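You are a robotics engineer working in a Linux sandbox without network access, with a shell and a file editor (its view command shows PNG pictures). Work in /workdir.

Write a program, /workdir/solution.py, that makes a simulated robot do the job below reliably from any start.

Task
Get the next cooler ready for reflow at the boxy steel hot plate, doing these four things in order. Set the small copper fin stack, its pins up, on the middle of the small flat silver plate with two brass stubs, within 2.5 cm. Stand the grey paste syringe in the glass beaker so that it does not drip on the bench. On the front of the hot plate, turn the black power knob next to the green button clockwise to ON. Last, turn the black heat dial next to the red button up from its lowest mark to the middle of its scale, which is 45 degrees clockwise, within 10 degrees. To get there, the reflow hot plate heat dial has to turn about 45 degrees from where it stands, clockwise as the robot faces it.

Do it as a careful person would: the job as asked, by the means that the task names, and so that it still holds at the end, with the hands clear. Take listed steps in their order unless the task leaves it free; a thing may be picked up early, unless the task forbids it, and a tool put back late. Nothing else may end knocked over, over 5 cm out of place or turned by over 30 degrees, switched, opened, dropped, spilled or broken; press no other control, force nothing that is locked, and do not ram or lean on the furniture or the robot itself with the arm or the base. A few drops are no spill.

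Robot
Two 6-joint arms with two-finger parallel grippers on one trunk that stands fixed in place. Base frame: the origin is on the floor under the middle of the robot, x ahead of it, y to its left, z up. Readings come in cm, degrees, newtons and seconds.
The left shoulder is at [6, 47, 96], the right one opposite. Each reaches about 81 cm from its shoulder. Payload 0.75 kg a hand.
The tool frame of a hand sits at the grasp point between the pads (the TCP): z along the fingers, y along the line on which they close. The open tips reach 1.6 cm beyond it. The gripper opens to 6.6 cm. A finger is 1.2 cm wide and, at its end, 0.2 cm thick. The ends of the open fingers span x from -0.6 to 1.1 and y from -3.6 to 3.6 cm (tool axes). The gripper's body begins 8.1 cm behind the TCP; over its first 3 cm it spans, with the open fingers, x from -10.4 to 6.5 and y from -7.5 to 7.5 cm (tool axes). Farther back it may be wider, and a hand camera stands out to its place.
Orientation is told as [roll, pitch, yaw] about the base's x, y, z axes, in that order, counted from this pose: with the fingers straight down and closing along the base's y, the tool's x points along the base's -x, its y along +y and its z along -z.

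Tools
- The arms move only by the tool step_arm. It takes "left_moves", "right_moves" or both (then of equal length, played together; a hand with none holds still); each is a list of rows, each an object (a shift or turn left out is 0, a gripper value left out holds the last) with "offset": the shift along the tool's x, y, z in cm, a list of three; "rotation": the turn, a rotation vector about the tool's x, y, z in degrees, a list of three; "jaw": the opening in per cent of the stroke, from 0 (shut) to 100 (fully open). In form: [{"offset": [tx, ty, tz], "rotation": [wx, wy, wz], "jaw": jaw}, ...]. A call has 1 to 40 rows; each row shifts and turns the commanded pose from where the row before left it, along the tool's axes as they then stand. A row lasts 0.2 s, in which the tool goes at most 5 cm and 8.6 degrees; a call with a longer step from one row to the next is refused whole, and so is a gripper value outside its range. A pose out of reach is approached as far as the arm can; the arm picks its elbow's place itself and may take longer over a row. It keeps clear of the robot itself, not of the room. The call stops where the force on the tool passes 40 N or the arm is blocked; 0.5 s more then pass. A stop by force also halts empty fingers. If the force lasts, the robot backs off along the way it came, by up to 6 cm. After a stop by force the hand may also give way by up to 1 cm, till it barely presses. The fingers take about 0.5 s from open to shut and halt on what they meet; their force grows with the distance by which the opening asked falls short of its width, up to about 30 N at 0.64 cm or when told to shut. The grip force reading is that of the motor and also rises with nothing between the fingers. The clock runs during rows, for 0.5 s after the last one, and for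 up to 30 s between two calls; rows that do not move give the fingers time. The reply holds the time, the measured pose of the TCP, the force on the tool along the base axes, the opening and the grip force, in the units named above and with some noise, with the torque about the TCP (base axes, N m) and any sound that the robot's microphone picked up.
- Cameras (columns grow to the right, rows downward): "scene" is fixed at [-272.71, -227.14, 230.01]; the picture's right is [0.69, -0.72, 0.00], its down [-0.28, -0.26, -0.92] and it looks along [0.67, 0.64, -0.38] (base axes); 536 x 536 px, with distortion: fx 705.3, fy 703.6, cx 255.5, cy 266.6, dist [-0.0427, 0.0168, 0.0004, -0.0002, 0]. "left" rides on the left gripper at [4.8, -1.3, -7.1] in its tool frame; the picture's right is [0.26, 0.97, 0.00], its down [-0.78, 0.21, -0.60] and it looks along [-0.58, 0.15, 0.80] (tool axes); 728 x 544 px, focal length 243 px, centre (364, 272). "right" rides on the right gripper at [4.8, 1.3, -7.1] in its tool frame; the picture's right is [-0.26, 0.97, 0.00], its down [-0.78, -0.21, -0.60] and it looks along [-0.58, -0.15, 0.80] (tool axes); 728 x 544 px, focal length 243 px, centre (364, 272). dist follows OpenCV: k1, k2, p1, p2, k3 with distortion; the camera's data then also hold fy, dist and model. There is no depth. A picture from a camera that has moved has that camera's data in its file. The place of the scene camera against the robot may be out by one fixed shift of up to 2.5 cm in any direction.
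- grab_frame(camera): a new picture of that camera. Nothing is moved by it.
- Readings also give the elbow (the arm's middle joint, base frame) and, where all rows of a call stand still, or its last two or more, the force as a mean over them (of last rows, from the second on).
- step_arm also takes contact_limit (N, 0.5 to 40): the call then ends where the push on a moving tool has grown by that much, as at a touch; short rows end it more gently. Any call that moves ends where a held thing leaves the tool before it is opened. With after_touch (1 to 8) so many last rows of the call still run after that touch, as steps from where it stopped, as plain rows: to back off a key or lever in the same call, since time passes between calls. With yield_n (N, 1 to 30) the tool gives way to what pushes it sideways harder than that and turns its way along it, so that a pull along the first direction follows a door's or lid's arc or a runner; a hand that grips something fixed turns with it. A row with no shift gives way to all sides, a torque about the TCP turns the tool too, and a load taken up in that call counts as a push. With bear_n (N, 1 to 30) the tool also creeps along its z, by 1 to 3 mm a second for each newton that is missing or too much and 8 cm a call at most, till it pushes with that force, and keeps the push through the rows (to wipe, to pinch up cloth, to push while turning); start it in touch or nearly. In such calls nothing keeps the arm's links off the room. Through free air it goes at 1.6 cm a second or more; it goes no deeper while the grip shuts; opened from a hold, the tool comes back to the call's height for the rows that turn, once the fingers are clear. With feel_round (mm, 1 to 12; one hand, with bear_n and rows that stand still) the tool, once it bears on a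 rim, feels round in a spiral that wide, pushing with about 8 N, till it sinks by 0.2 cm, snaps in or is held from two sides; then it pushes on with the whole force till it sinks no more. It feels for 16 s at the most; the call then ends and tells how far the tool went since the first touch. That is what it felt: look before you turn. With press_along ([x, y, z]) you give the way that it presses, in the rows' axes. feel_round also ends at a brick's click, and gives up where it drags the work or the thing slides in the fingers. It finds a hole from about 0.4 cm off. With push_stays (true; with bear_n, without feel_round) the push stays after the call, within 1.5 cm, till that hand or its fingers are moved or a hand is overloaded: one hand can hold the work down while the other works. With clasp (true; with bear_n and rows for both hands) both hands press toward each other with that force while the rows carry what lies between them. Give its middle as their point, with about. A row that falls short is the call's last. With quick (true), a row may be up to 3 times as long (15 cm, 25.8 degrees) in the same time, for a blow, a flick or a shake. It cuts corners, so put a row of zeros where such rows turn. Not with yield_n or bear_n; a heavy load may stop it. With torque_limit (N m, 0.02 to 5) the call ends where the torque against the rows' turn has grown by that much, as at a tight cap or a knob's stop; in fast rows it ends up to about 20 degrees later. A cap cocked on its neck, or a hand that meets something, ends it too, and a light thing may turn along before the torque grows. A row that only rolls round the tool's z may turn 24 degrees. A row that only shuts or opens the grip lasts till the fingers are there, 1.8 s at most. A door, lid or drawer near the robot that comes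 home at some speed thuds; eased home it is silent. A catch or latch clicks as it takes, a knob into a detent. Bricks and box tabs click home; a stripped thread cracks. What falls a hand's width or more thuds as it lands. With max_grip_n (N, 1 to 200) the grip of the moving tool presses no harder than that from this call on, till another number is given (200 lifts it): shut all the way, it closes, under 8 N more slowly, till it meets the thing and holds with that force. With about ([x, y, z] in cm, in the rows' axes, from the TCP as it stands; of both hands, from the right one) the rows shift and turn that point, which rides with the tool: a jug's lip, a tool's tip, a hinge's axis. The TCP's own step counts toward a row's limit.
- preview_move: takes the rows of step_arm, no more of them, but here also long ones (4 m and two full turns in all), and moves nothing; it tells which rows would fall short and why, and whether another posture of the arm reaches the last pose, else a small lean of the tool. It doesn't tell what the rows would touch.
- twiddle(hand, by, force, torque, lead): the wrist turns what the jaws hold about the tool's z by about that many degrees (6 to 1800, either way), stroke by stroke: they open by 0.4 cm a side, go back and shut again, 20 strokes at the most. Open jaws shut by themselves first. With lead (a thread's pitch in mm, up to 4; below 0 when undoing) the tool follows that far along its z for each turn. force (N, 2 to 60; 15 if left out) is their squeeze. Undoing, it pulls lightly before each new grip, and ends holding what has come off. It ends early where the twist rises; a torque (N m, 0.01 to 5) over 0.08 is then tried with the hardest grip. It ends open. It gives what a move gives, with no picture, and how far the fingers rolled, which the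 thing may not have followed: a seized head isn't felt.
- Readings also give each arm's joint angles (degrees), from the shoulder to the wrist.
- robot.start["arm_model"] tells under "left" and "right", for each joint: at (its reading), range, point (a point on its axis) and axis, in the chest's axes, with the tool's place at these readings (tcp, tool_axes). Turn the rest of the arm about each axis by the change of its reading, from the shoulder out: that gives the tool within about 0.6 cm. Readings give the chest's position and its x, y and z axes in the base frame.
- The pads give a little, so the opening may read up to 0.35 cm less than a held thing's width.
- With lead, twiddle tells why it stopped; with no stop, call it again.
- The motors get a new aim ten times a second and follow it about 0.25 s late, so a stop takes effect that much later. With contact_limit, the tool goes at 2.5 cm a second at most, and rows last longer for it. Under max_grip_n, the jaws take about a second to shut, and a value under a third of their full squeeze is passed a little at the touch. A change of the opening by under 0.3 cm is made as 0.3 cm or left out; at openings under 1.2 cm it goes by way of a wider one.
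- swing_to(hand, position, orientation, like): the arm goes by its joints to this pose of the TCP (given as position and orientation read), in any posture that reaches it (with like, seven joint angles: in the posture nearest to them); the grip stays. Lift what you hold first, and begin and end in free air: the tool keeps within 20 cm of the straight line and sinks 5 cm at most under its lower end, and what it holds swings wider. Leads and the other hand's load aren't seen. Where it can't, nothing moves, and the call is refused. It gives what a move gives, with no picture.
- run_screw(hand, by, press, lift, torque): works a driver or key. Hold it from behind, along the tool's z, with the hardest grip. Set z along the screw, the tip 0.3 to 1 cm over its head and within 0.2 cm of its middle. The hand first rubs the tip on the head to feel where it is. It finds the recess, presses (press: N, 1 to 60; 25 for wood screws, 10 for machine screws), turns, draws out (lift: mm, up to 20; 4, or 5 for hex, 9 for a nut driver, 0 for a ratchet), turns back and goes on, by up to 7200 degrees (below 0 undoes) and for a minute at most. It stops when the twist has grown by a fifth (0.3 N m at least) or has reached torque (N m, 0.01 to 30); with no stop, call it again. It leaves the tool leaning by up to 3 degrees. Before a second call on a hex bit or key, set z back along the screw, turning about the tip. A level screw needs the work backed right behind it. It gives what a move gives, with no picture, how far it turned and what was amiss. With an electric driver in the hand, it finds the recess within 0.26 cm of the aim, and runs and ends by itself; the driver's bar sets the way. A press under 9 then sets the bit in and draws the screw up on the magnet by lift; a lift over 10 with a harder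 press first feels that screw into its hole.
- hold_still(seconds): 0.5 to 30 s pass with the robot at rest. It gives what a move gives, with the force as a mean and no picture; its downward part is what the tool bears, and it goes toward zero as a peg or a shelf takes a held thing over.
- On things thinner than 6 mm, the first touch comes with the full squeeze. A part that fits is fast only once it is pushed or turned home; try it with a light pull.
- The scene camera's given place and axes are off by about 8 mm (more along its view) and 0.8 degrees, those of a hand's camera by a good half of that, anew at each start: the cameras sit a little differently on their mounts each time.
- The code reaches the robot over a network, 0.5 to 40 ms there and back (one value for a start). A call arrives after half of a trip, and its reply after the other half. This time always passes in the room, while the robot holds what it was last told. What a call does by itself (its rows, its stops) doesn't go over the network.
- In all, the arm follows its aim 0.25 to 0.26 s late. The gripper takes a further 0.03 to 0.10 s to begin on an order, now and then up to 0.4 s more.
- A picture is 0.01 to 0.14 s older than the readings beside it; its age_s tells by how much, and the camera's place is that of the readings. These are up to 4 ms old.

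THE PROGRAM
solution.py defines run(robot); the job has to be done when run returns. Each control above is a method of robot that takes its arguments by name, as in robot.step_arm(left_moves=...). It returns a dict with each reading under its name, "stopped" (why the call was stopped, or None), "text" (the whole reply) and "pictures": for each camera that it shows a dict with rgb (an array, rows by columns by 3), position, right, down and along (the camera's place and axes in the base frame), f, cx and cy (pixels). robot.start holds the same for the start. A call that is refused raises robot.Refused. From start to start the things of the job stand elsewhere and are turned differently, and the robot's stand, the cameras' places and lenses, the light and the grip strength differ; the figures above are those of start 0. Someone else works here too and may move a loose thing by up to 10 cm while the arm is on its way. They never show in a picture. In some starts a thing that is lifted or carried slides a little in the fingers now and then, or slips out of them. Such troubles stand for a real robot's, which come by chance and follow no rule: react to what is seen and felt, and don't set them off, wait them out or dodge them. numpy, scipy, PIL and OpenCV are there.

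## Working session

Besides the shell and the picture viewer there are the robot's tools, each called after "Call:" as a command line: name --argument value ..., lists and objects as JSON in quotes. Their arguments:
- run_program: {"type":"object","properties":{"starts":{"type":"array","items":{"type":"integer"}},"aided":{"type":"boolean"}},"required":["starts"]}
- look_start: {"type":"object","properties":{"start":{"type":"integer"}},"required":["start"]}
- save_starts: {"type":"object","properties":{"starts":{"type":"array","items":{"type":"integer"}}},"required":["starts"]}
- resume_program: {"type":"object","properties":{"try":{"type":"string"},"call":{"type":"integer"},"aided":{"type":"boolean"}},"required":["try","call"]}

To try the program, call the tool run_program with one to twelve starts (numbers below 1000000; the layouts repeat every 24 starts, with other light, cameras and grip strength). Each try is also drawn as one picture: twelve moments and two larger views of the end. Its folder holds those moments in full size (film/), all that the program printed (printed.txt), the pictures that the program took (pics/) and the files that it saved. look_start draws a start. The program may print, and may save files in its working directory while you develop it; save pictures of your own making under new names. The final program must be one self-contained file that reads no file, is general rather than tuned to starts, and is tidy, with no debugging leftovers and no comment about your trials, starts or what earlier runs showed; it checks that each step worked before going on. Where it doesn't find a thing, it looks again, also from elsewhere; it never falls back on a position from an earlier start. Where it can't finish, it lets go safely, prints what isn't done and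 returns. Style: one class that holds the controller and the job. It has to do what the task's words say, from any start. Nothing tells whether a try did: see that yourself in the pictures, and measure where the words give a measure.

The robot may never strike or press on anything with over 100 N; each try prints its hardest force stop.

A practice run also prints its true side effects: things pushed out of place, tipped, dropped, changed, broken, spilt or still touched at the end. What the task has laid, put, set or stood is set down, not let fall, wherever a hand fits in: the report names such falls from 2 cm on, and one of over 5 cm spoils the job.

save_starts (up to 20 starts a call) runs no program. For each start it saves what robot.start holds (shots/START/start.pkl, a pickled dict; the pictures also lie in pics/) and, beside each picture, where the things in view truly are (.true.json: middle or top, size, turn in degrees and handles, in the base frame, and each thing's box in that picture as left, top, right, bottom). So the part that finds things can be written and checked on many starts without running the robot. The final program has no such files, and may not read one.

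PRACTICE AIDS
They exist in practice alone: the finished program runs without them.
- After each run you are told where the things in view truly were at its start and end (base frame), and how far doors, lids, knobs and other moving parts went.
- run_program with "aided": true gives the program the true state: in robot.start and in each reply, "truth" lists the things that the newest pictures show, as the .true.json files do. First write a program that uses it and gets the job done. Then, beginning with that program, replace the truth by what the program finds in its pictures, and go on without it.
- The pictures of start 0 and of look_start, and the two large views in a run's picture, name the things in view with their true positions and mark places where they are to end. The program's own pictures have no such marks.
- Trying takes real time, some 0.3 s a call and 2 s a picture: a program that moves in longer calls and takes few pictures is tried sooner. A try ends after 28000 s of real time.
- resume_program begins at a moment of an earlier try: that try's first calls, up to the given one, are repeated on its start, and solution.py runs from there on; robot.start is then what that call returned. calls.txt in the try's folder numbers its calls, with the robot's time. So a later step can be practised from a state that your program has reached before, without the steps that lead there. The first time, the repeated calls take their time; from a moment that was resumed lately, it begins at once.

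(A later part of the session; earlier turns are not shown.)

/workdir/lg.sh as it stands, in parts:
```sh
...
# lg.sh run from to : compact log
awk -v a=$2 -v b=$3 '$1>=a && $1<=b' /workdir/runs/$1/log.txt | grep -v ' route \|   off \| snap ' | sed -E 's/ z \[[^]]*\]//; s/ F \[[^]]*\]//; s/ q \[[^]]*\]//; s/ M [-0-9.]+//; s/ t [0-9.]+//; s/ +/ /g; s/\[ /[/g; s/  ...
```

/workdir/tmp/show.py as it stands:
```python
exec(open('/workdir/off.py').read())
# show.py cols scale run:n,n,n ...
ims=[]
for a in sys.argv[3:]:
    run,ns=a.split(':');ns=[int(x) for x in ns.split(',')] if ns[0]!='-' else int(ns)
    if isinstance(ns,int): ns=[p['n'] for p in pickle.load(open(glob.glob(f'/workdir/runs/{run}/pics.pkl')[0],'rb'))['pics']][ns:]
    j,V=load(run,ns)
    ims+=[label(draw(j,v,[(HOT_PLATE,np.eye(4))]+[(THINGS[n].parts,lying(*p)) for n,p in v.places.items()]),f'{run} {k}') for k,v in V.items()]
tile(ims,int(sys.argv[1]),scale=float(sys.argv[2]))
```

Call:
run_program --starts '[3,5,6,7,8,9,10,11]' --aided true

```text
start 3: the program ran to its end; ended at 333 s after 167 calls; force stops 0; side effects: none; picture: runs/017_start3/film.png
truly, at the start (base frame, cm): pasted fin stack middle [51.8, -3.8, 86.1], turned 134.0 degrees; dull cold plate middle [44.1, 20.8, 85.7], turned 15.0 degrees; paste syringe middle [32.8, 2.9, 85.9], turned 100.0 degrees; glass beaker middle [31.4, -12.9, 89.7], turned 86.0 degrees; reflow hot plate power switch middle [56.8, 14.8, 89.8], turned to 0.0 degrees (shut 0.0, open 90.0); reflow hot plate heat dial middle [56.8, -5.8, 91.0], turned to 0.0 degrees (shut 0.0, open 90.0); contact thermometer middle [42.5, -27.1, 86.2], turned 70.0 degrees; reflow hot plate start button middle [57.3, 7.2, 89.8], slid to -0.0 (shut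 0.0, open 0.4); reflow hot plate stop button middle [57.3, 1.6, 89.8], slid to -0.0 (shut 0.0, open 0.4)
truly, at the end (base frame, cm): pasted fin stack middle [43.2, 20.4, 87.5], turned -164.0 degrees; dull cold plate middle [44.1, 20.8, 85.7], turned 16.0 degrees; paste syringe middle [30.6, -13.2, 90.7], turned 61.0 degrees; glass beaker middle [31.4, -12.9, 89.7], turned 86.0 degrees; reflow hot plate power switch middle [56.8, 14.8, 89.8], turned to 90.0 degrees (shut 0.0, open 90.0); reflow hot plate heat dial middle [56.8, -5.8, 91.0], turned to 45.4 degrees (shut 0.0, open 90.0); contact thermometer middle [42.5, -27.1, 86.2], turned 70.0 degrees; new filter cartridge middle [45.0, 62.0, 87.0], turned -87.0 degrees; fume extractor filter door middle [63.2, 59.5, 100.6], turned to 0.0 degrees (shut 0.0, open 110.0)
truly, parts that move: reflow hot plate power switch turns from 0 (shut) to 90 (open) degrees: 0 at the start, 0 to 90 on the way, 90 at the end; reflow hot plate heat dial turns from 0 (shut) to 90 (open) degrees: 0 at the start, 0 to 45.4 on the way, 45.4 at the end; reflow hot plate start button slides from 0 (shut) to 4 (open) mm: -0 at the start, -0 to -0 on the way, -0 at the end; reflow hot plate stop button slides from 0 (shut) to 4 (open) mm: -0 at the start, -0 to -0 on the way, -0 at the end; fume extractor filter door turns from 0 (shut) to 110 (open) degrees: 0 at the start, 0 to 0 on the way, 0 at the end; soldering bench solder drawer slides from 0 (shut) to 384 (open) mm: 0 at the start, 0 to 0 on the way, 0 at the end; soldering bench fins drawer slides from 0 (shut) to 384 (open) mm: 0 at the start, 0 to 0 on the way, 0 at the end
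46 plan fin stack left 30 None 0.8
81 stack off by 0.2
81 plan syringe left 28 None 3.6
121 flange [-28.  -19.4  10.7] 0.49 true [-27.3 -18.2   5.7  61.   73. ]
124 pointer 2.7 true 0.0 0.9243114 0.6 [0.1 0.  2.7] [0.1 0. ]
141 twist power knob left 28-92 cost 1.9 -> 90.0 True
164 twist heat dial right 9-45 cost 0.5 -> 45.4 True
167 real 542 s, cpu 116, clock 333

start 5: the program ran to its end; ended at 346 s after 168 calls; force stops 0; side effects: none; picture: runs/017_start5/film.png
truly, at the start (base frame, cm): pasted fin stack middle [47.8, -6.9, 86.1], turned 97.0 degrees; dull cold plate middle [48.7, 16.9, 85.7], turned 161.0 degrees; paste syringe middle [34.7, 4.1, 85.9], turned -118.0 degrees; glass beaker middle [33.9, -8.7, 89.7], turned -59.0 degrees; reflow hot plate power switch middle [56.8, 4.8, 89.8], turned to 0.0 degrees (shut 0.0, open 90.0); reflow hot plate heat dial middle [56.8, -15.8, 91.0], turned to 0.0 degrees (shut 0.0, open 90.0); reflow hot plate stop button middle [57.3, -8.4, 89.8], slid to -0.0 (shut 0.0, open 0.4); reflow hot plate start button middle [57.3, -2.8, 89.8], slid to -0.0 (shut 0.0, open 0.4); contact thermometer middle [50.8, -28.6, 86.2], turned 70.0 degrees
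truly, at the end (base frame, cm): pasted fin stack middle [49.4, 16.5, 87.5], turned 176.0 degrees; dull cold plate middle [48.7, 16.9, 85.7], turned 161.0 degrees; paste syringe middle [34.0, -8.5, 90.7], turned -58.0 degrees; glass beaker middle [33.9, -8.7, 89.7], turned -58.0 degrees; reflow hot plate power switch middle [56.8, 4.8, 89.8], turned to 90.0 degrees (shut 0.0, open 90.0); reflow hot plate heat dial middle [56.8, -15.8, 91.0], turned to 45.8 degrees (shut 0.0, open 90.0); new filter cartridge middle [45.0, 52.0, 87.0], turned -87.0 degrees; fume extractor filter door middle [63.2, 49.5, 100.6], turned to 0.0 degrees (shut 0.0, open 110.0); contact thermometer middle [50.8, -28.6, 86.2], turned 70.0 degrees; fume extractor power switch middle [62.8, 56.0, 91.0], turned to 0.0 degrees (shut 0.0, open 90.0)
truly, parts that move: reflow hot plate power switch turns from 0 (shut) to 90 (open) degrees: 0 at the start, 0 to 90 on the way, 90 at the end; reflow hot plate heat dial turns from 0 (shut) to 90 (open) degrees: 0 at the start, 0 to 45.8 on the way, 45.8 at the end; reflow hot plate stop button slides from 0 (shut) to 4 (open) mm: -0 at the start, -0 to -0 on the way, -0 at the end; reflow hot plate start button slides from 0 (shut) to 4 (open) mm: -0 at the start, -0 to -0 on the way, -0 at the end; fume extractor filter door turns from 0 (shut) to 110 (open) degrees: 0 at the start, 0 to 0 on the way, 0 at the end; fume extractor power switch turns from 0 (shut) to 90 (open) degrees: 0 at the start, 0 to 0 on the way, 0 at the end; soldering bench solder drawer slides from 0 (shut) to 384 (open) mm: 0 at the start, 0 to 0 on the way, 0 at the end
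46 plan fin stack left 33 None 1.9
77 find fin stack 1 [ -7.6  21.6 175.5   1.4] true [ -8.5  21.5   2.5 176.    0. ] 0.90
77 stack off by 0.2
77 plan syringe left 84 None 2.8
118 flange [-24.5  -3.1  10.7] 0.65 true [-23.9  -3.5   5.7 -58.   90. ]
143 twist power knob left 37-92 cost 2.5 -> 90.0 True
165 twist heat dial right 0-45 cost 0.5 -> 45.8 True
168 real 576 s, cpu 120, clock 346

start 6: the program ran to its end; ended at 342 s after 171 calls; force stops 0; side effects: none; picture: runs/017_start6/film.png
truly, at the start (base frame, cm): pasted fin stack middle [36.3, -2.2, 86.1], turned 90.0 degrees; dull cold plate middle [55.7, 17.4, 85.7], turned 50.0 degrees; paste syringe middle [50.8, -10.6, 85.9], turned -116.0 degrees; glass beaker middle [40.0, -15.6, 89.7], turned 90.0 degrees; reflow hot plate power switch middle [61.8, 9.8, 89.8], turned to 0.0 degrees (shut 0.0, open 90.0); reflow hot plate heat dial middle [61.8, -10.8, 91.0], turned to 0.0 degrees (shut 0.0, open 90.0); contact thermometer middle [47.5, -28.0, 86.2], turned 70.0 degrees; reflow hot plate stop button middle [62.3, -3.4, 89.8], slid to -0.0 (shut 0.0, open 0.4); reflow hot plate start button middle [62.3, 2.2, 89.8], slid to -0.0 (shut 0.0, open 0.4)
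truly, at the end (base frame, cm): pasted fin stack middle [55.1, 16.6, 87.5], turned -145.0 degrees; dull cold plate middle [55.7, 17.4, 85.7], turned 50.0 degrees; paste syringe middle [40.8, -16.0, 90.7], turned 147.0 degrees; glass beaker middle [40.0, -15.6, 89.7], turned 90.0 degrees; reflow hot plate power switch middle [61.8, 9.8, 89.8], turned to 90.0 degrees (shut 0.0, open 90.0); reflow hot plate heat dial middle [61.8, -10.8, 91.0], turned to 41.8 degrees (shut 0.0, open 90.0); contact thermometer middle [47.5, -28.0, 86.2], turned 70.0 degrees; new filter cartridge middle [50.0, 57.0, 87.0], turned -87.0 degrees; fume extractor filter door middle [68.2, 54.5, 100.6], turned to 0.0 degrees (shut 0.0, open 110.0)
truly, parts that move: reflow hot plate power switch turns from 0 (shut) to 90 (open) degrees: 0 at the start, 0 to 90 on the way, 90 at the end; reflow hot plate heat dial turns from 0 (shut) to 90 (open) degrees: 0 at the start, 0 to 41.8 on the way, 41.8 at the end; reflow hot plate stop button slides from 0 (shut) to 4 (open) mm: -0 at the start, -0 to -0 on the way, -0 at the end; reflow hot plate start button slides from 0 (shut) to 4 (open) mm: -0 at the start, -0 to -0 on the way, -0 at the end; fume extractor filter door turns from 0 (shut) to 110 (open) degrees: 0 at the start, 0 to 0 on the way, 0 at the end; soldering bench solder drawer slides from 0 (shut) to 384 (open) mm: 0 at the start, 0 to 0 on the way, 0 at the end; soldering bench fins drawer slides from 0 (shut) to 384 (open) mm: 0 at the start, 0 to 0 on the way, 0 at the end
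46 plan fin stack left 0 None 0.6
81 stack off by 0.1
81 plan syringe right 30 None 4.6
123 flange [-21.2 -16.9  10.7] 0.67 true [-22.1 -16.    5.7 147.   74. ]
144 twist power knob left 28-92 cost 3.0 -> 90.0 True
168 twist heat dial right 18-45 cost 1.0 -> 41.8 True
171 real 567 s, cpu 114, clock 342

start 7: the program ran to its end; ended at 358 s after 188 calls; force stops 0; side effects: none; picture: runs/017_start7/film.png
truly, at the start (base frame, cm): pasted fin stack middle [50.0, -5.1, 86.1], turned 11.0 degrees; dull cold plate middle [53.2, 6.7, 85.7], turned -6.0 degrees; paste syringe middle [42.9, 5.1, 85.9], turned 93.0 degrees; glass beaker middle [36.9, -17.6, 89.7], turned -88.0 degrees; reflow hot plate power switch middle [61.8, 9.8, 89.8], turned to 0.0 degrees (shut 0.0, open 90.0); reflow hot plate heat dial middle [61.8, -10.8, 91.0], turned to 0.0 degrees (shut 0.0, open 90.0); contact thermometer middle [47.5, -31.6, 86.2], turned 70.0 degrees; reflow hot plate stop button middle [62.4, -3.4, 89.8], slid to -0.0 (shut 0.0, open 0.4); reflow hot plate start button middle [62.3, 2.3, 89.8], slid to -0.0 (shut 0.0, open 0.4)
truly, at the end (base frame, cm): pasted fin stack middle [51.9, 6.5, 87.5], turned 40.0 degrees; dull cold plate middle [53.1, 6.6, 85.7], turned -6.0 degrees; paste syringe middle [36.9, -18.2, 90.7], turned -98.0 degrees; glass beaker middle [36.9, -17.6, 89.7], turned -88.0 degrees; reflow hot plate power switch middle [61.8, 9.8, 89.8], turned to 90.0 degrees (shut 0.0, open 90.0); reflow hot plate heat dial middle [61.8, -10.8, 91.0], turned to 45.1 degrees (shut 0.0, open 90.0); contact thermometer middle [47.5, -31.6, 86.2], turned 70.0 degrees; new filter cartridge middle [50.0, 57.0, 87.0], turned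 -87.0 degrees
truly, parts that move: reflow hot plate power switch turns from 0 (shut) to 90 (open) degrees: 0 at the start, 0 to 90 on the way, 90 at the end; reflow hot plate heat dial turns from 0 (shut) to 90 (open) degrees: 0 at the start, 0 to 45.1 on the way, 45.1 at the end; reflow hot plate stop button slides from 0 (shut) to 4 (open) mm: -0 at the start, -0 to -0 on the way, -0 at the end; reflow hot plate start button slides from 0 (shut) to 4 (open) mm: -0 at the start, -0 to -0 on the way, -0 at the end; fume extractor filter door turns from 0 (shut) to 110 (open) degrees: 0 at the start, 0 to 0 on the way, 0 at the end; soldering bench solder drawer slides from 0 (shut) to 384 (open) mm: 0 at the start, 0 to 0 on the way, 0 at the end
46 plan fin stack right 15 None 2.9
80 stack off by 0.4
80 plan syringe right 85 None 3.4
120 flange [-27.  -18.1  10.7] 0.48 true [-26.  -18.2   5.7 -98.   90. ]
139 twist power knob left 37-74 cost 6.5 -> 73.4 True
164 push power knob left 44-98 cost 1.8 -> 90.0 True
185 twist heat dial right 9-45 cost 0.3 -> 45.1 True
188 real 567 s, cpu 126, clock 358

start 8: the program ran to its end; ended at 247 s after 144 calls; force stops 0; side effects: none; picture: runs/017_start8/film.png
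truly, at the start (base frame, cm): pasted fin stack middle [54.9, 33.4, 86.1], turned 0.0 degrees; dull cold plate middle [55.1, 44.6, 85.7], turned 166.0 degrees; paste syringe middle [44.9, 36.5, 85.9], turned 79.0 degrees; glass beaker middle [39.3, 19.5, 89.7], turned 175.0 degrees; force stand middle [-143.1, 17.2, 97.5], turned -90.0 degrees; reflow hot plate power switch middle [61.8, 39.8, 89.8], turned to 0.0 degrees (shut 0.0, open 90.0); reflow hot plate heat dial middle [61.8, 19.2, 91.0], turned to 0.0 degrees (shut 0.0, open 90.0); hand brush middle [47.0, -72.0, 88.9], turned -85.0 degrees; reflow hot plate start button middle [62.3, 32.2, 89.8], slid to -0.0 (shut 0.0, open 0.4); reflow hot plate stop button middle [62.3, 26.6, 89.8], slid to -0.0 (shut 0.0, open 0.4)
truly, at the end (base frame, cm): pasted fin stack middle [56.1, 44.4, 87.5], turned -14.0 degrees; dull cold plate middle [55.1, 44.6, 85.7], turned 166.0 degrees; paste syringe middle [39.5, 18.6, 90.7], turned 83.0 degrees; glass beaker middle [39.3, 19.4, 89.7], turned 175.0 degrees; force stand middle [-143.1, 17.2, 97.5], turned -90.0 degrees; reflow hot plate power switch middle [61.8, 39.8, 89.8], turned to 89.9 degrees (shut 0.0, open 90.0); reflow hot plate heat dial middle [61.8, 19.2, 91.0], turned to 45.1 degrees (shut 0.0, open 90.0); hand brush middle [47.0, -72.0, 88.9], turned -85.0 degrees
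truly, parts that move: reflow hot plate power switch turns from 0 (shut) to 90 (open) degrees: 0 at the start, 0 to 90 on the way, 89.9 at the end; reflow hot plate heat dial turns from 0 (shut) to 90 (open) degrees: 0 at the start, 0 to 45.1 on the way, 45.1 at the end; reflow hot plate start button slides from 0 (shut) to 4 (open) mm: -0 at the start, -0 to -0 on the way, -0 at the end; reflow hot plate stop button slides from 0 (shut) to 4 (open) mm: -0 at the start, -0 to -0 on the way, -0 at the end; soldering bench solder drawer slides from 0 (shut) to 384 (open) mm: 0 at the start, 0 to 0 on the way, 0 at the end; fume extractor filter door turns from 0 (shut) to 110 (open) degrees: 0 at the start, 0 to 0 on the way, 0 at the end
29 plan fin stack left 27 None 0.4
61 stack off by 0.1
61 plan syringe left 28 None 3.6
100 flange [-22.5 -12.8  10.7] 0.57 true [-23.4 -11.4   5.7  83.   74. ]
118 twist power knob left 18-92 cost 3.6 -> 89.9 True
141 twist heat dial left 18-45 cost 1.4 -> 45.1 True
144 real 385 s, cpu 83, clock 247

start 9: the program ran to its end; ended at 496 s after 285 calls; force stops 2, the hardest at 40 N; side effects: none; picture: runs/017_start9/film.png
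truly, at the start (base frame, cm): pasted fin stack middle [54.3, 9.9, 86.1], turned -179.0 degrees; dull cold plate middle [40.1, 20.4, 85.7], turned 157.0 degrees; paste syringe middle [37.3, 12.2, 85.9], turned 5.0 degrees; glass beaker middle [43.4, -9.5, 89.7], turned -94.0 degrees; force stand middle [-148.1, -7.8, 97.5], turned -90.0 degrees; reflow hot plate power switch middle [56.8, 14.8, 89.8], turned to 0.0 degrees (shut 0.0, open 90.0); reflow hot plate heat dial middle [56.8, -5.8, 91.0], turned to 0.0 degrees (shut 0.0, open 90.0); reflow hot plate start button middle [57.3, 7.2, 89.8], slid to -0.0 (shut 0.0, open 0.4); contact thermometer middle [42.5, -26.5, 86.2], turned 70.0 degrees; reflow hot plate stop button middle [57.3, 1.6, 89.8], slid to -0.0 (shut 0.0, open 0.4)
truly, at the end (base frame, cm): pasted fin stack middle [41.5, 19.7, 87.5], turned 171.0 degrees; paste syringe middle [43.6, -10.9, 90.7], turned 178.0 degrees; glass beaker middle [43.4, -9.5, 89.7], turned -93.0 degrees; force stand middle [-148.1, -7.8, 97.5], turned -90.0 degrees; reflow hot plate heat dial middle [56.8, -5.8, 91.0], turned to 45.9 degrees (shut 0.0, open 90.0); contact thermometer middle [42.5, -26.5, 86.2], turned 70.0 degrees; new filter cartridge middle [45.0, 62.0, 87.0], turned -87.0 degrees; fume extractor filter door middle [63.2, 59.5, 100.6], turned to 0.0 degrees (shut 0.0, open 110.0)
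truly, parts that move: reflow hot plate power switch turns from 0 (shut) to 90 (open) degrees: 0 at the start, 0 to 90 on the way, 90 at the end; reflow hot plate heat dial turns from 0 (shut) to 90 (open) degrees: 0 at the start, 0 to 90 on the way, 45.9 at the end; reflow hot plate start button slides from 0 (shut) to 4 (open) mm: -0 at the start, -0 to -0 on the way, -0 at the end; reflow hot plate stop button slides from 0 (shut) to 4 (open) mm: -0 at the start, -0 to -0 on the way, -0 at the end; fume extractor filter door turns from 0 (shut) to 110 (open) degrees: 0 at the start, 0 to 0 on the way, 0 at the end; soldering bench solder drawer slides from 0 (shut) to 384 (open) mm: 0 at the start, 0 to 0 on the way, 0 at the end
46 plan fin stack left 30 None 2.0
61 STOP stopped in row 1 (left hand): the force on the too P[-4.4  4.9  3.6]
66 in-hand jump fin stack [0.  0.  0.1] [-0.   0.1  0.8] z 6.8
83 stack off by 0.6
83 plan syringe left 56 None 2.8
95 in-hand jump syringe [ 0.   0.1 -0.1] [-0.  -0.   0.6] z 2.8
96 in-hand jump syringe [-0.  -0.   0.6] [-0.1 -0.1  1.3] z 4.0
123 flange [-15.4 -16.2  10.7] 0.62 true [-14.3 -15.9   5.7 178.   90. ]
144 twist power knob left 28-92 cost 1.9 -> 90.0 True
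165 twist heat dial left 18-27 cost 6.2 -> 26.2 True
180 STOP stopped in row 5 (left hand): the force on the too P[ -3.3 -10.2   6. ]
186 twist heat dial left 26-36 cost 7.5 -> 34.3 True
213 push heat dial left 4-45 cost 2.2 -> 90.0 True
219 pointer None true 90.0 0.30290985 0.1 [ 0.4 -1.3 72.3] [ 0.5 -1.2]
234 twist heat dial right 63-63 cost 6.8 -> 62.8 True
236 pointer None true 62.8 -0.0051465034 0.2 [ 0.5 -0.9 -9.1] [ 0.4 -0.9]
259 twist heat dial right 45-45 cost 5.2 -> 49.4 True
282 twist heat dial right 50-45 cost 4.8 -> 45.9 True
285 real 713 s, cpu 158, clock 496

start 10: the program ran to its end; ended at 380 s after 198 calls; force stops 1, the hardest at 40 N; side effects: none; picture: runs/017_start10/film.png
truly, at the start (base frame, cm): pasted fin stack middle [51.8, -1.5, 86.1], turned -54.0 degrees; dull cold plate middle [56.7, 13.1, 85.7], turned 129.0 degrees; paste syringe middle [40.7, 1.0, 85.9], turned 121.0 degrees; glass beaker middle [38.5, -21.7, 89.7], turned -83.0 degrees; reflow hot plate power switch middle [61.8, -0.2, 89.8], turned to 0.0 degrees (shut 0.0, open 90.0); reflow hot plate heat dial middle [61.8, -20.8, 91.0], turned to 0.0 degrees (shut 0.0, open 90.0); contact thermometer middle [52.0, -33.6, 86.2], turned 70.0 degrees; reflow hot plate stop button middle [62.4, -13.4, 89.8], slid to -0.0 (shut 0.0, open 0.4); reflow hot plate start button middle [62.4, -7.7, 89.8], slid to -0.0 (shut 0.0, open 0.4)
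truly, at the end (base frame, cm): pasted fin stack middle [57.4, 12.5, 87.5], turned -51.0 degrees; dull cold plate middle [56.7, 13.1, 85.7], turned 129.0 degrees; paste syringe middle [39.2, -22.4, 90.7], turned -32.0 degrees; glass beaker middle [39.8, -22.6, 89.7], turned -74.0 degrees; reflow hot plate power switch middle [61.8, -0.2, 89.8], turned to 90.0 degrees (shut 0.0, open 90.0); reflow hot plate heat dial middle [61.8, -20.8, 91.0], turned to 44.8 degrees (shut 0.0, open 90.0); new filter cartridge middle [50.0, 47.0, 87.0], turned -87.0 degrees; contact thermometer middle [52.0, -33.6, 86.2], turned 70.0 degrees; fume extractor filter door middle [68.2, 44.5, 100.6], turned to 0.0 degrees (shut 0.0, open 110.0)
truly, parts that move: reflow hot plate power switch turns from 0 (shut) to 90 (open) degrees: 0 at the start, 0 to 90 on the way, 90 at the end; reflow hot plate heat dial turns from 0 (shut) to 90 (open) degrees: 0 at the start, 0 to 44.8 on the way, 44.8 at the end; reflow hot plate stop button slides from 0 (shut) to 4 (open) mm: -0 at the start, -0 to -0 on the way, -0 at the end; reflow hot plate start button slides from 0 (shut) to 4 (open) mm: -0 at the start, -0 to -0 on the way, -0 at the end; fume extractor filter door turns from 0 (shut) to 110 (open) degrees: 0 at the start, 0 to 0 on the way, 0 at the end; soldering bench solder drawer slides from 0 (shut) to 384 (open) mm: 0 at the start, 0 to 0 on the way, 0 at the end; fume extractor power switch turns from 0 (shut) to 90 (open) degrees: 0 at the start, 0 to 0 on the way, 0 at the end; fume extractor fan turns from 0 (shut) to 360 (open) degrees: 0 at the start, 0 to 0 on the way, 0 at the end
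46 plan fin stack left 30 None 0.8
47 moved fin stack [-11.1   8.5   1.1] [-10.1  11.2   1.1] hand P[-13.2  11.8   7.5]
57 plan fin stack left 30 None 0.7
88 stack off by 0.2
88 plan syringe right 85 None 3.3
104 in-hand jump syringe [-0.2 -0.1 -0.1] [-0.6 -0.1  1.4] z 5.3
113 moved beaker [-24.3 -11.7   4.8] [-23.1 -12.6   4.8] hand P[-24.9 -11.6  16.9]
131 flange [-24.5 -11.   10.7] 0.72 true [-23.7 -12.4   5.7 -32.  111. ]
143 STOP stopped in row 1 (left hand): the force on the too P[-2.8 10.6  6.1]
152 twist power knob left 46-92 cost 7.0 -> 80.2 True
174 twist power knob right 79-92 cost 0.9 -> 90.0 True
195 twist heat dial right 0-45 cost 0.2 -> 44.8 True
198 real 600 s, cpu 128, clock 380

start 11: the program ran to its end; ended at 316 s after 168 calls; force stops 0; side effects: none; picture: runs/017_start11/film.png
truly, at the start (base frame, cm): pasted fin stack middle [50.1, 1.4, 86.1], turned -114.0 degrees; dull cold plate middle [38.5, 11.9, 85.7], turned 171.0 degrees; paste syringe middle [35.6, -4.7, 85.9], turned -47.0 degrees; glass beaker middle [34.3, -20.9, 89.7], turned 27.0 degrees; force stand middle [-148.1, -17.8, 97.5], turned -90.0 degrees; reflow hot plate power switch middle [56.8, 4.8, 89.8], turned to 0.0 degrees (shut 0.0, open 90.0); reflow hot plate heat dial middle [56.8, -15.8, 91.0], turned to 0.0 degrees (shut 0.0, open 90.0); reflow hot plate stop button middle [57.3, -8.4, 89.8], slid to -0.0 (shut 0.0, open 0.4); reflow hot plate start button middle [57.3, -2.8, 89.8], slid to -0.0 (shut 0.0, open 0.4); contact thermometer middle [49.4, -28.6, 86.2], turned 70.0 degrees
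truly, at the end (base frame, cm): pasted fin stack middle [39.2, 11.8, 87.5], turned -128.0 degrees; dull cold plate middle [38.5, 11.9, 85.7], turned 171.0 degrees; paste syringe middle [34.5, -21.0, 90.7], turned 37.0 degrees; glass beaker middle [34.3, -20.9, 89.7], turned 27.0 degrees; force stand middle [-148.1, -17.8, 97.5], turned -90.0 degrees; reflow hot plate power switch middle [56.8, 4.8, 89.8], turned to 90.0 degrees (shut 0.0, open 90.0); reflow hot plate heat dial middle [56.8, -15.8, 91.0], turned to 45.9 degrees (shut 0.0, open 90.0); new filter cartridge middle [45.0, 52.0, 87.0], turned -87.0 degrees; contact thermometer middle [49.4, -28.6, 86.2], turned 70.0 degrees; fume extractor filter door middle [63.2, 49.5, 100.6], turned to 0.0 degrees (shut 0.0, open 110.0)
truly, parts that move: reflow hot plate power switch turns from 0 (shut) to 90 (open) degrees: 0 at the start, 0 to 90 on the way, 90 at the end; reflow hot plate heat dial turns from 0 (shut) to 90 (open) degrees: 0 at the start, 0 to 45.9 on the way, 45.9 at the end; reflow hot plate stop button slides from 0 (shut) to 4 (open) mm: -0 at the start, -0 to -0 on the way, -0 at the end; reflow hot plate start button slides from 0 (shut) to 4 (open) mm: -0 at the start, -0 to -0 on the way, -0 at the end; fume extractor filter door turns from 0 (shut) to 110 (open) degrees: 0 at the start, 0 to 0 on the way, 0 at the end; soldering bench solder drawer slides from 0 (shut) to 384 (open) mm: 0 at the start, 0 to 0 on the way, 0 at the end; fume extractor power switch turns from 0 (shut) to 90 (open) degrees: 0 at the start, 0 to 0 on the way, 0 at the end
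46 plan fin stack right 12 None 2.1
81 stack off by 0.2
81 plan syringe right 84 None 2.8
120 flange [-24.5 -15.7  10.7] 0.71 true [-23.4 -16.    5.7  37.   90. ]
141 twist power knob left 28-92 cost 3.1 -> 90.0 True
165 twist heat dial right 0-45 cost 0.2 -> 45.9 True
168 real 494 s, cpu 101, clock 316
```

```bash
cd /workdir && f(){ awk -v a=$2 -v b=$3 '$1>=a && $1<=b' runs/$1/log.txt | grep -v ' route \|   off \| snap ' | sed -E 's/ M [-0-9.]+//; s/ t [0-9.]+//; s/ +/ /g; s/\[ /[/g; s/ \]/]/g' | cut -c1-230; }; f 017_start9 56 64; echo; f 017_start9 166 213; echo; f 017_start10 136 152
```

```text
56 left 2 p [-4.19 4.77 2.46] z [0.56 0.01 -0.83] q [44.8 40.9 69.7 -30.7 49.2 63.6] F [-4.4, 1.3, 2.3] w 4.93 33.3 S [-3.5 4.8 1.2 -179. 0.]
57 left 3 p [-4.41 5.01 3.02] z [0.55 0.02 -0.83] q [44.7 40.3 69.3 -29.7 50.9 62.3] F [-1.5, 1.7, -9.4] w 4.93 32.8 S [-3.7 5. 1.7 -179. 1.] inhand [-0.1 -0.03 0.04]
58 left 1 p [-4.32 4.94 3.55] z [0.55 0.02 -0.83] q [44.7 40.3 68.3 -29.3 52. 62.1] F [4.1, -3.8, -8.5] w 4.93 32.9 S [-3.6 5. 2.2 -178. 4.] inhand [-0.09 0.03 0.07]
59 left 2 p [-4.32 4.94 3.59] z [0.55 0.02 -0.83] q [44.8 40.3 68.2 -29.3 52.1 62.] F [12.5, -9.5, -14.8] w 4.93 33.7 S [-3.6 4.9 2.2 -178. 5.] inhand [-0.07 -0.07 0.1]
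60 left 2 p [-4.31 4.96 3.64] z [0.55 0.02 -0.84] q [44.7 40.3 68.2 -29.1 52.2 61.3] F [14.7, -11.7, -18.6] w 4.93 33.2 S [-3.6 5. 2.3 -179. 5.] inhand [-0.09 0.02 0.05]
61 left 1 p [-4.38 4.94 3.62] z [0.55 0.02 -0.84] q [44.7 40.2 68.2 -28.8 52.2 61.1] F [-7.1, 7.2, -1.9] w 4.93 33.2 stopped in row 1 (left hand): the force on the tool passed its limit at 40 N (the readings are from after the sto
61 ## STOP stopped in row 1 (left hand): the force on the too P[-4.4 4.9 3.6]
62 left 1 p [-4.4 4.94 3.61] z [0.55 0.02 -0.84] q [44.7 40.3 68.1 -28.7 52.4 61.1] F [-8.0, 7.5, -2.7] w 4.93 33.1 S [-3.7 4.9 2.2 -179. 6.] inhand [-0.05 -0.07 0.1]
62 slide short P[-4.4 4.9 3.6] P[-4.4 4.9 6.]
63 left 26 p [-26.85 15.51 5.99] z [-0.34 0.06 -0.94] q [40.1 18.3 96.8 12.2 82.9 28.8] F [-12.3, 10.9, -1.7] w 4.93 33.4 S [-27.6 15.6 4.6 173. 59.] inhand [-0.01 -0.04 0.11]
64 left 1 p [-26.81 15.46 5.95] z [-0.34 0.06 -0.94] q [40.1 18.4 96.7 12.2 82.9 28.9] F [-12.7, 10.4, -1.4] w 4.93 32.9 S [-27.6 15.6 4.6 173. 59.] inhand [0.05 0.01 0.09]

166 left 1 p [-7.11 -8.07 10.31] z [0.62 -0.38 -0.68] q [51.7 40.1 61.2 -23.7 36.8 -120.] F [9.3, -10.6, -3.6] w 6.6 0.1 S 26.2
167 pointer 26.3 true 26.2 1.6183681 0.4 [-0.3 -0.6 26.3] [-0.2 -0.4]
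168 left 4 p [-6.99 -7.71 10.61] z [0.6 -0.48 -0.64] q [49.6 37.1 67.7 -17.8 27.1 -132.2] F [3.5, -4.1, 7.0] w 6.6 0.1 S 26.2
169 left 1 p [-7. -7.68 10.54] z [0.6 -0.48 -0.64] q [49.6 37.1 67.8 -17.8 27.1 -132.2] F [2.5, -4.2, 6.3] w 6.6 0.2 S 26.2
170 pointer 25.7 true 26.2 1.3719654 0.4 [-0.4 -0.6 25.7] [-0.3 -0.5]
171 left 2 p [-7.01 -7.63 10.34] z [0.59 -0.48 -0.64] q [49.5 37.2 67.9 -17. 27.1 -132.7] F [-4.0, 3.4, 3.9] w 4.0 0.1 S 26.2
172 left 1 p [-6.62 -7.95 9.17] z [0.59 -0.48 -0.65] q [49.3 39.2 66.2 -16.2 27.2 -133.5] F [-16.5, 18.4, -1.5] w 4.0 0.2 S 26.2
173 left 1 p [-5.79 -8.56 8.74] z [0.59 -0.48 -0.65] q [49.2 41.7 62.7 -16.3 28.1 -134.] F [-16.8, 20.1, -1.6] w 4.0 0.1 S 26.2
174 left 1 p [-5.23 -9.03 8.06] z [0.59 -0.48 -0.65] q [49.1 43.8 60.1 -15.9 28.5 -134.5] F [-17.4, 20.3, -1.7] w 4.0 0.0 S 26.2
175 left 1 p [-4.49 -9.55 7.27] z [0.59 -0.48 -0.65] q [48.8 46.4 56.9 -14.6 28.8 -135.6] F [-18.5, 21.9, 0.0] w 4.0 0.1 S 26.2
176 left 1 p [-3.89 -9.9 6.86] z [0.6 -0.47 -0.64] q [48.7 48.3 54.1 -15.4 29.6 -135.1] F [-17.9, 22.5, -1.5] w 4.0 0.0 S 26.2
177 left 2 p [-3.51 -10.72 5.99] z [0.59 -0.48 -0.65] q [48.9 51.4 49.7 -13.9 31.2 -136.7] F [-23.2, 25.7, -0.4] w 4.0 0.1 S 13.4
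178 left 4 p [-3.53 -10.78 6.15] z [0.59 -0.48 -0.65] q [48.8 51.4 49.5 -13.4 31.3 -137.] F [20.5, -28.0, -3.5] w 4.0 0.4 S 13.2
179 left 2 p [-3.27 -10.3 5.98] z [0.59 -0.47 -0.66] q [48.4 51.3 49.5 -13. 32. -136.9] F [5.0, -6.6, -0.5] w 1.34 33.1 S 18.6
180 left 5 p [-3.32 -10.22 6.04] z [0.58 -0.36 -0.73] q [49.8 56.1 37.5 -15.9 46.1 -139.8] F [5.7, -7.8, 0.6] w 1.24 33.1 stopped in row 5 (left hand): the force on the tool passed its limit at 40 N (the readings are from after th
180 ## STOP stopped in row 5 (left hand): the force on the too P[-3.3 -10.2 6.]
181 left 1 p [-3.31 -10.22 6.04] z [0.58 -0.36 -0.73] q [49.8 56.1 37.6 -15.9 46.1 -139.8] F [4.8, -6.7, 2.2] w 1.24 32.9 S 34.6
182 left 2 p [-3.47 -10.36 6.04] z [0.58 -0.36 -0.72] q [49.9 56. 37.8 -16. 45.9 -139.3] F [-0.7, 0.6, -0.3] w 4.03 0.0 S 34.3
183 left 4 p [-4.38 -9.4 7.81] z [0.59 -0.36 -0.72] q [50.1 50.5 45.1 -17. 44.2 -138.6] F [24.3, -28.5, -0.1] w 4.03 0.0 S 34.3
184 left 2 p [-5.8 -8.92 9.21] z [0.58 -0.37 -0.72] q [50.8 45.9 51.2 -17.6 42.8 -136.7] F [22.2, -26.8, 0.8] w 4.03 0.1 S 34.3
185 left 2 p [-6.96 -8.21 10.74] z [0.59 -0.37 -0.72] q [51.4 41.7 56.1 -18.9 42.1 -135.2] F [19.7, -25.1, 1.4] w 4.03 0.1 S 34.3
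186 left 2 p [-6.98 -8.2 10.75] z [0.59 -0.37 -0.72] q [51.4 41.6 56.2 -19.2 42.2 -135.] F [14.1, -18.6, -2.1] w 6.6 0.1 S 34.3
186 ## twist heat dial left 26-36 cost 7.5 -> 34.3 True
187 left 1 p [-6.99 -8.2 10.76] z [0.59 -0.37 -0.72] q [51.4 41.6 56.2 -19.2 42.2 -135.] F [14.2, -16.3, -1.8] w 6.6 0.0 S 34.3
188 pointer 34.1 true 34.3 1.456051 0.4 [-0.2 -0.6 34.1] [-0.1 -0.5]
189 left 16 p [-6.75 -6.84 10.28] z [0.66 -0.39 -0.64] q [51.2 37.7 67.2 -31.1 31.8 -16.9] F [17.3, -22.6, -0.8] w 6.6 0.1 S 34.3
190 left 1 p [-6.72 -6.82 10.29] z [0.66 -0.39 -0.64] q [51.2 37.7 67.3 -31.1 31.6 -16.7] F [16.1, -22.2, -1.8] w 6.6 0.0 S 34.3
191 pointer 34.6 true 34.3 0.35006332 0.6 [-0.2 -0.2 34.6] [-0.2 -0.2]
192 left 2 p [-6.76 -6.77 10.32] z [0.66 -0.39 -0.64] q [51.1 37.5 67.5 -30.8 31.5 -16.6] F [8.4, -12.4, -3.9] w 0.0 25.2 S 34.3
193 left 3 p [-6.24 -6.85 9.17] z [0.66 -0.38 -0.65] q [50.8 39.2 66.4 -30.9 31.3 -17.1] F [-16.0, 18.9, -0.4] w 0.0 24.4 S 34.3
194 left 1 p [-5.99 -7.3 9.72] z [0.66 -0.39 -0.64] q [50.8 39.7 64.7 -29.9 31.5 -17.8] F [-16.0, 18.1, -1.4] w 0.0 24.3 S 34.3
195 left 1 p [-5.32 -7.49 9.02] z [0.66 -0.38 -0.64] q [50.5 41.6 62.5 -29.9 32.2 -18.2] F [-10.4, 12.9, 1.1] w 0.0 24.4 S 34.3
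196 left 1 p [-4.69 -7.96 8.53] z [0.66 -0.39 -0.64] q [50.3 43.6 59.9 -29.2 32.3 -19.1] F [-17.1, 21.9, -1.1] w 0.0 24.3 S 34.3
197 left 1 p [-4.02 -8.33 7.78] z [0.66 -0.39 -0.64] q [50. 45.9 57. -28.1 32.8 -20.5] F [-18.5, 21.9, -1.2] w 0.0 24.4 S 34.3
198 left 1 p [-3.24 -8.61 7.09] z [0.66 -0.38 -0.65] q [49.5 48.3 53.7 -26.6 33.5 -22.3] F [-19.6, 22.2, -0.7] w 0.0 24.8 S 34.3
199 left 1 p [-3.03 -8.42 7.13] z [0.67 -0.37 -0.64] q [49.5 48.4 53.4 -27.7 34.1 -21.5] F [-16.2, 20.9, -1.9] w 0.0 24.1 S 34.3
200 left 1 p [-3.24 -8.66 7.4] z [0.66 -0.38 -0.65] q [49.7 48.5 52.5 -26.2 35. -22.9] F [-18.1, 23.2, -0.9] w 0.0 24.8 S 34.3
201 left 1 p [-2.91 -9.14 6.71] z [0.66 -0.38 -0.65] q [49.7 50.3 50.7 -26.5 34.7 -22.6] F [-18.2, 21.6, 0.8] w 0.0 24.5 S 34.3
202 left 1 p [-2.48 -9.02 6.59] z [0.67 -0.38 -0.64] q [49.3 50.7 50.2 -26.3 34.3 -22.9] F [-19.8, 22.5, 0.3] w 0.0 24.1 S 34.3
203 left 1 p [-2.42 -9.18 6.9] z [0.67 -0.39 -0.64] q [49.3 50.7 49.9 -26. 34. -23.4] F [-17.8, 22.1, -0.9] w 0.0 24.4 S 34.3
204 left 1 p [-2.49 -9.26 7.24] z [0.66 -0.39 -0.64] q [49.4 50.8 48.7 -24.9 35.4 -24.2] F [-18.7, 23.2, -0.5] w 0.0 24.8 S 34.6
205 left 1 p [-2.49 -9.33 7.37] z [0.67 -0.39 -0.64] q [49.5 50.8 48.6 -25.6 35.4 -23.9] F [-19.6, 27.1, -2.0] w 0.0 24.8 S 38.7
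206 left 1 p [-2.48 -9.37 7.39] z [0.67 -0.39 -0.64] q [49.5 50.9 48.5 -25.6 35.4 -24.] F [-20.6, 29.5, -1.7] w 0.0 24.7 S 40.5
207 left 1 p [-2.5 -9.84 7.87] z [0.67 -0.39 -0.64] q [49.8 51.8 45.7 -24.6 37.3 -24.7] F [-20.5, 27.3, -2.0] w 0.0 24.4 S 69.1
208 left 1 p [-2.56 -10.16 8.04] z [0.66 -0.39 -0.64] q [50. 52.3 44.5 -24.2 37.8 -25.2] F [-20.5, 26.2, -1.7] w 0.0 24.0 S 79.5
209 left 5 p [-3.86 -9.6 10.03] z [0.67 -0.4 -0.62] q [50.7 46.9 51.4 -26.3 35.8 -22.4] F [20.7, -26.4, -0.5] w 0.0 25.0 S 90.0 heard: click
210 left 1 p [-4.14 -9.57 9.37] z [0.66 -0.4 -0.63] q [50.7 46.7 52.8 -26.1 34.8 -22.4] F [20.0, -26.0, -0.7] w 0.0 24.6 S 90.0
211 left 2 p [-5.01 -8.49 10.96] z [0.67 -0.39 -0.63] q [50.9 42.4 57.8 -28. 34.6 -20.6] F [18.6, -23.2, -1.2] w 0.0 24.5 S 90.0
212 left 2 p [-6.57 -7.87 12.14] z [0.66 -0.39 -0.64] q [51.8 38.5 62.3 -28.7 34.9 -19.2] F [17.1, -22.8, -0.3] w 0.0 24.8 S 90.0
213 left 2 p [-6.65 -7.82 12.07] z [0.66 -0.39 -0.64] q [51.8 38.4 62.6 -28.8 35. -19.2] F [16.9, -22.4, 0.1] w 6.6 0.0 S 90.0
213 ## push heat dial left 4-45 cost 2.2 -> 90.0 True

136 left 2 p [-8.88 11.93 6.63] z [0.95 -0.24 -0.19] q [54.3 45.3 80.4 -115.2 44.3 129.] F [-10.8, 16.3, 5.0] w 4.0 0.0 S 0.0
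137 left 1 p [-8.15 11.57 6.53] z [0.95 -0.25 -0.19] q [53.7 46.5 78.3 -115.6 43.4 128.8] F [-14.1, 15.9, 4.1] w 4.0 0.0 S 0.0
138 left 2 p [-6.98 11.23 6.22] z [0.95 -0.25 -0.19] q [53. 48.6 74.8 -115. 42.4 126.9] F [-14.5, 16.3, 4.7] w 4.0 0.1 S 0.0
139 left 1 p [-6.1 10.97 6.2] z [0.95 -0.24 -0.19] q [52.5 50.1 71.8 -113.4 41.6 124.8] F [-14.3, 17.4, 5.1] w 4.0 0.1 S 0.0
140 left 1 p [-5.05 10.7 6.15] z [0.95 -0.25 -0.18] q [51.6 51.6 68.9 -113.3 40.2 123.8] F [-15.0, 17.7, 4.7] w 4.0 0.0 S 0.0
141 left 1 p [-4.23 10.3 6.1] z [0.95 -0.25 -0.18] q [51.2 53.4 65.7 -112.6 39.5 122.8] F [-16.4, 18.4, 5.0] w 4.0 0.0 S 0.0
142 left 1 p [-3.17 10.02 5.97] z [0.95 -0.25 -0.18] q [50.5 55.3 61.7 -110.1 38.1 119.2] F [-18.1, 18.5, 4.4] w 4.0 0.1 S 0.0
143 left 2 p [-2.75 10.59 6.1] z [0.96 -0.23 -0.18] q [50.2 55.4 61.6 -109.9 38.8 119.1] F [-6.2, 4.6, 1.7] w 1.91 33.1 stopped in row 1 (left hand): the force on the tool passed its limit at 40 N (the readings are from after the 
143 ## STOP stopped in row 1 (left hand): the force on the too P[-2.8 10.6 6.1]
144 left 24 p [-2.86 9.04 6.34] z [0.96 -0.05 -0.29] q [53.4 64. 39.1 -79.7 49.2 44.6] F [-11.6, 19.9, 3.6] w 1.42 32.9 S 76.7
145 left 1 p [-2.86 9.01 6.33] z [0.96 -0.05 -0.29] q [53.4 64. 39. -79.7 49.1 44.4] F [-12.7, 18.3, 2.6] w 1.39 32.9 S 78.5
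146 left 2 p [-2.84 8.95 6.31] z [0.95 -0.06 -0.29] q [53.4 64.1 38.7 -79.5 49. 44.3] F [4.5, -6.8, -0.9] w 3.97 0.1 S 80.2
147 left 3 p [-4.16 9.09 5.84] z [0.95 -0.05 -0.3] q [54.4 61.5 44.7 -81.7 49.5 47.8] F [20.8, -26.5, -8.2] w 3.97 0.0 S 80.2
148 left 1 p [-4.31 9.1 6.77] z [0.95 -0.06 -0.29] q [54.5 60.2 45.7 -81.9 49.5 48.5] F [19.9, -27.4, -6.5] w 3.97 0.1 S 80.2
149 left 2 p [-5.65 9.01 7.55] z [0.95 -0.06 -0.29] q [55.6 57.3 50. -83. 50.2 50.6] F [19.1, -26.5, -6.5] w 3.97 0.1 S 80.2
150 left 2 p [-7.19 9.19 7.71] z [0.96 -0.06 -0.29] q [56.8 54.5 55.5 -85.3 51.1 54.7] F [18.0, -25.1, -6.7] w 3.97 0.1 S 80.2
151 left 2 p [-8.52 9.31 8.25] z [0.96 -0.06 -0.29] q [57.9 52. 59.3 -86.1 52.1 56.5] F [16.4, -23.7, -6.0] w 3.97 0.0 S 80.2
152 left 2 p [-8.65 9.46 8.21] z [0.96 -0.05 -0.29] q [58.1 51.9 59.4 -85.6 52.6 55.7] F [4.3, -5.9, -6.4] w 6.55 0.0 S 80.2
152 ## twist power knob left 46-92 cost 7.0 -> 80.2 True
```

```bash
cd /workdir && grep -n 'pointer\|snap' runs/017_start9/log.txt | awk -F: '{print $2}' | tail -32 | cut -c1-120; python3 tmp/show.py 3 0.62 017_start9:55,170,219,236,240,244 2>&1 | tail -3
```

```text
120 snap right
123 snap right
127 snap left
127 pointer 0.7 true 0.0 1.4096763 0.7 [ 0.  -0.1  0.7] [-0.  -0.1]
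146 snap left
146 pointer 89.3 true 90.0 0.9514363 0.7 [ 0.1 -0.1 89.3] [ 0.1 -0. ]
149 snap left
149 pointer -0.7 true 0.0 1.5316763 0.4 [-0.4 -0.6 -0.7] [-0.3 -0.5]
167 snap left
167 pointer 26.3 true 26.2 1.6183681 0.4 [-0.3 -0.6 26.3] [-0.2 -0.4]
170 snap left
170 pointer 25.7 true 26.2 1.3719654 0.4 [-0.4 -0.6 25.7] [-0.3 -0.5]
188 snap left
188 pointer 34.1 true 34.3 1.456051 0.4 [-0.2 -0.6 34.1] [-0.1 -0.5]
191 snap left
191 pointer 34.6 true 34.3 0.35006332 0.6 [-0.2 -0.2 34.6] [-0.2 -0.2]
215 snap left
215 pointer 90.6 true 90.0 0.84094024 0.6 [-0.3 -0.2 90.6] [-0.2 -0.2]
219 snap right
219 ## pointer None true 90.0 0.30290985 0.1 [ 0.4 -1.3 72.3] [ 0.5 -1.2]
236 snap right
236 ## pointer None true 62.8 -0.0051465034 0.2 [ 0.5 -0.9 -9.1] [ 0.4 -0.9]
240 snap left
240 pointer 62.5 true 62.8 1.027101 0.6 [-0.1 -0.1 62.5] [-0.1 -0.1]
244 snap right
244 pointer 63.3 true 62.8 1.4844155 0.6 [-0.1  0.  63.3] [-0.1  0. ]
261 snap right
261 pointer 49.6 true 49.4 1.7057981 0.6 [-0.  -0.1 49.6] [-0.1 -0.1]
264 snap right
264 pointer 49.6 true 49.4 1.6382027 0.6 [-0.  -0.1 49.6] [-0.  -0.1]
284 snap right
284 pointer 46.2 true 45.9 1.6532973 0.6 [-0.  -0.1 46.2] [-0.  -0.1]
```

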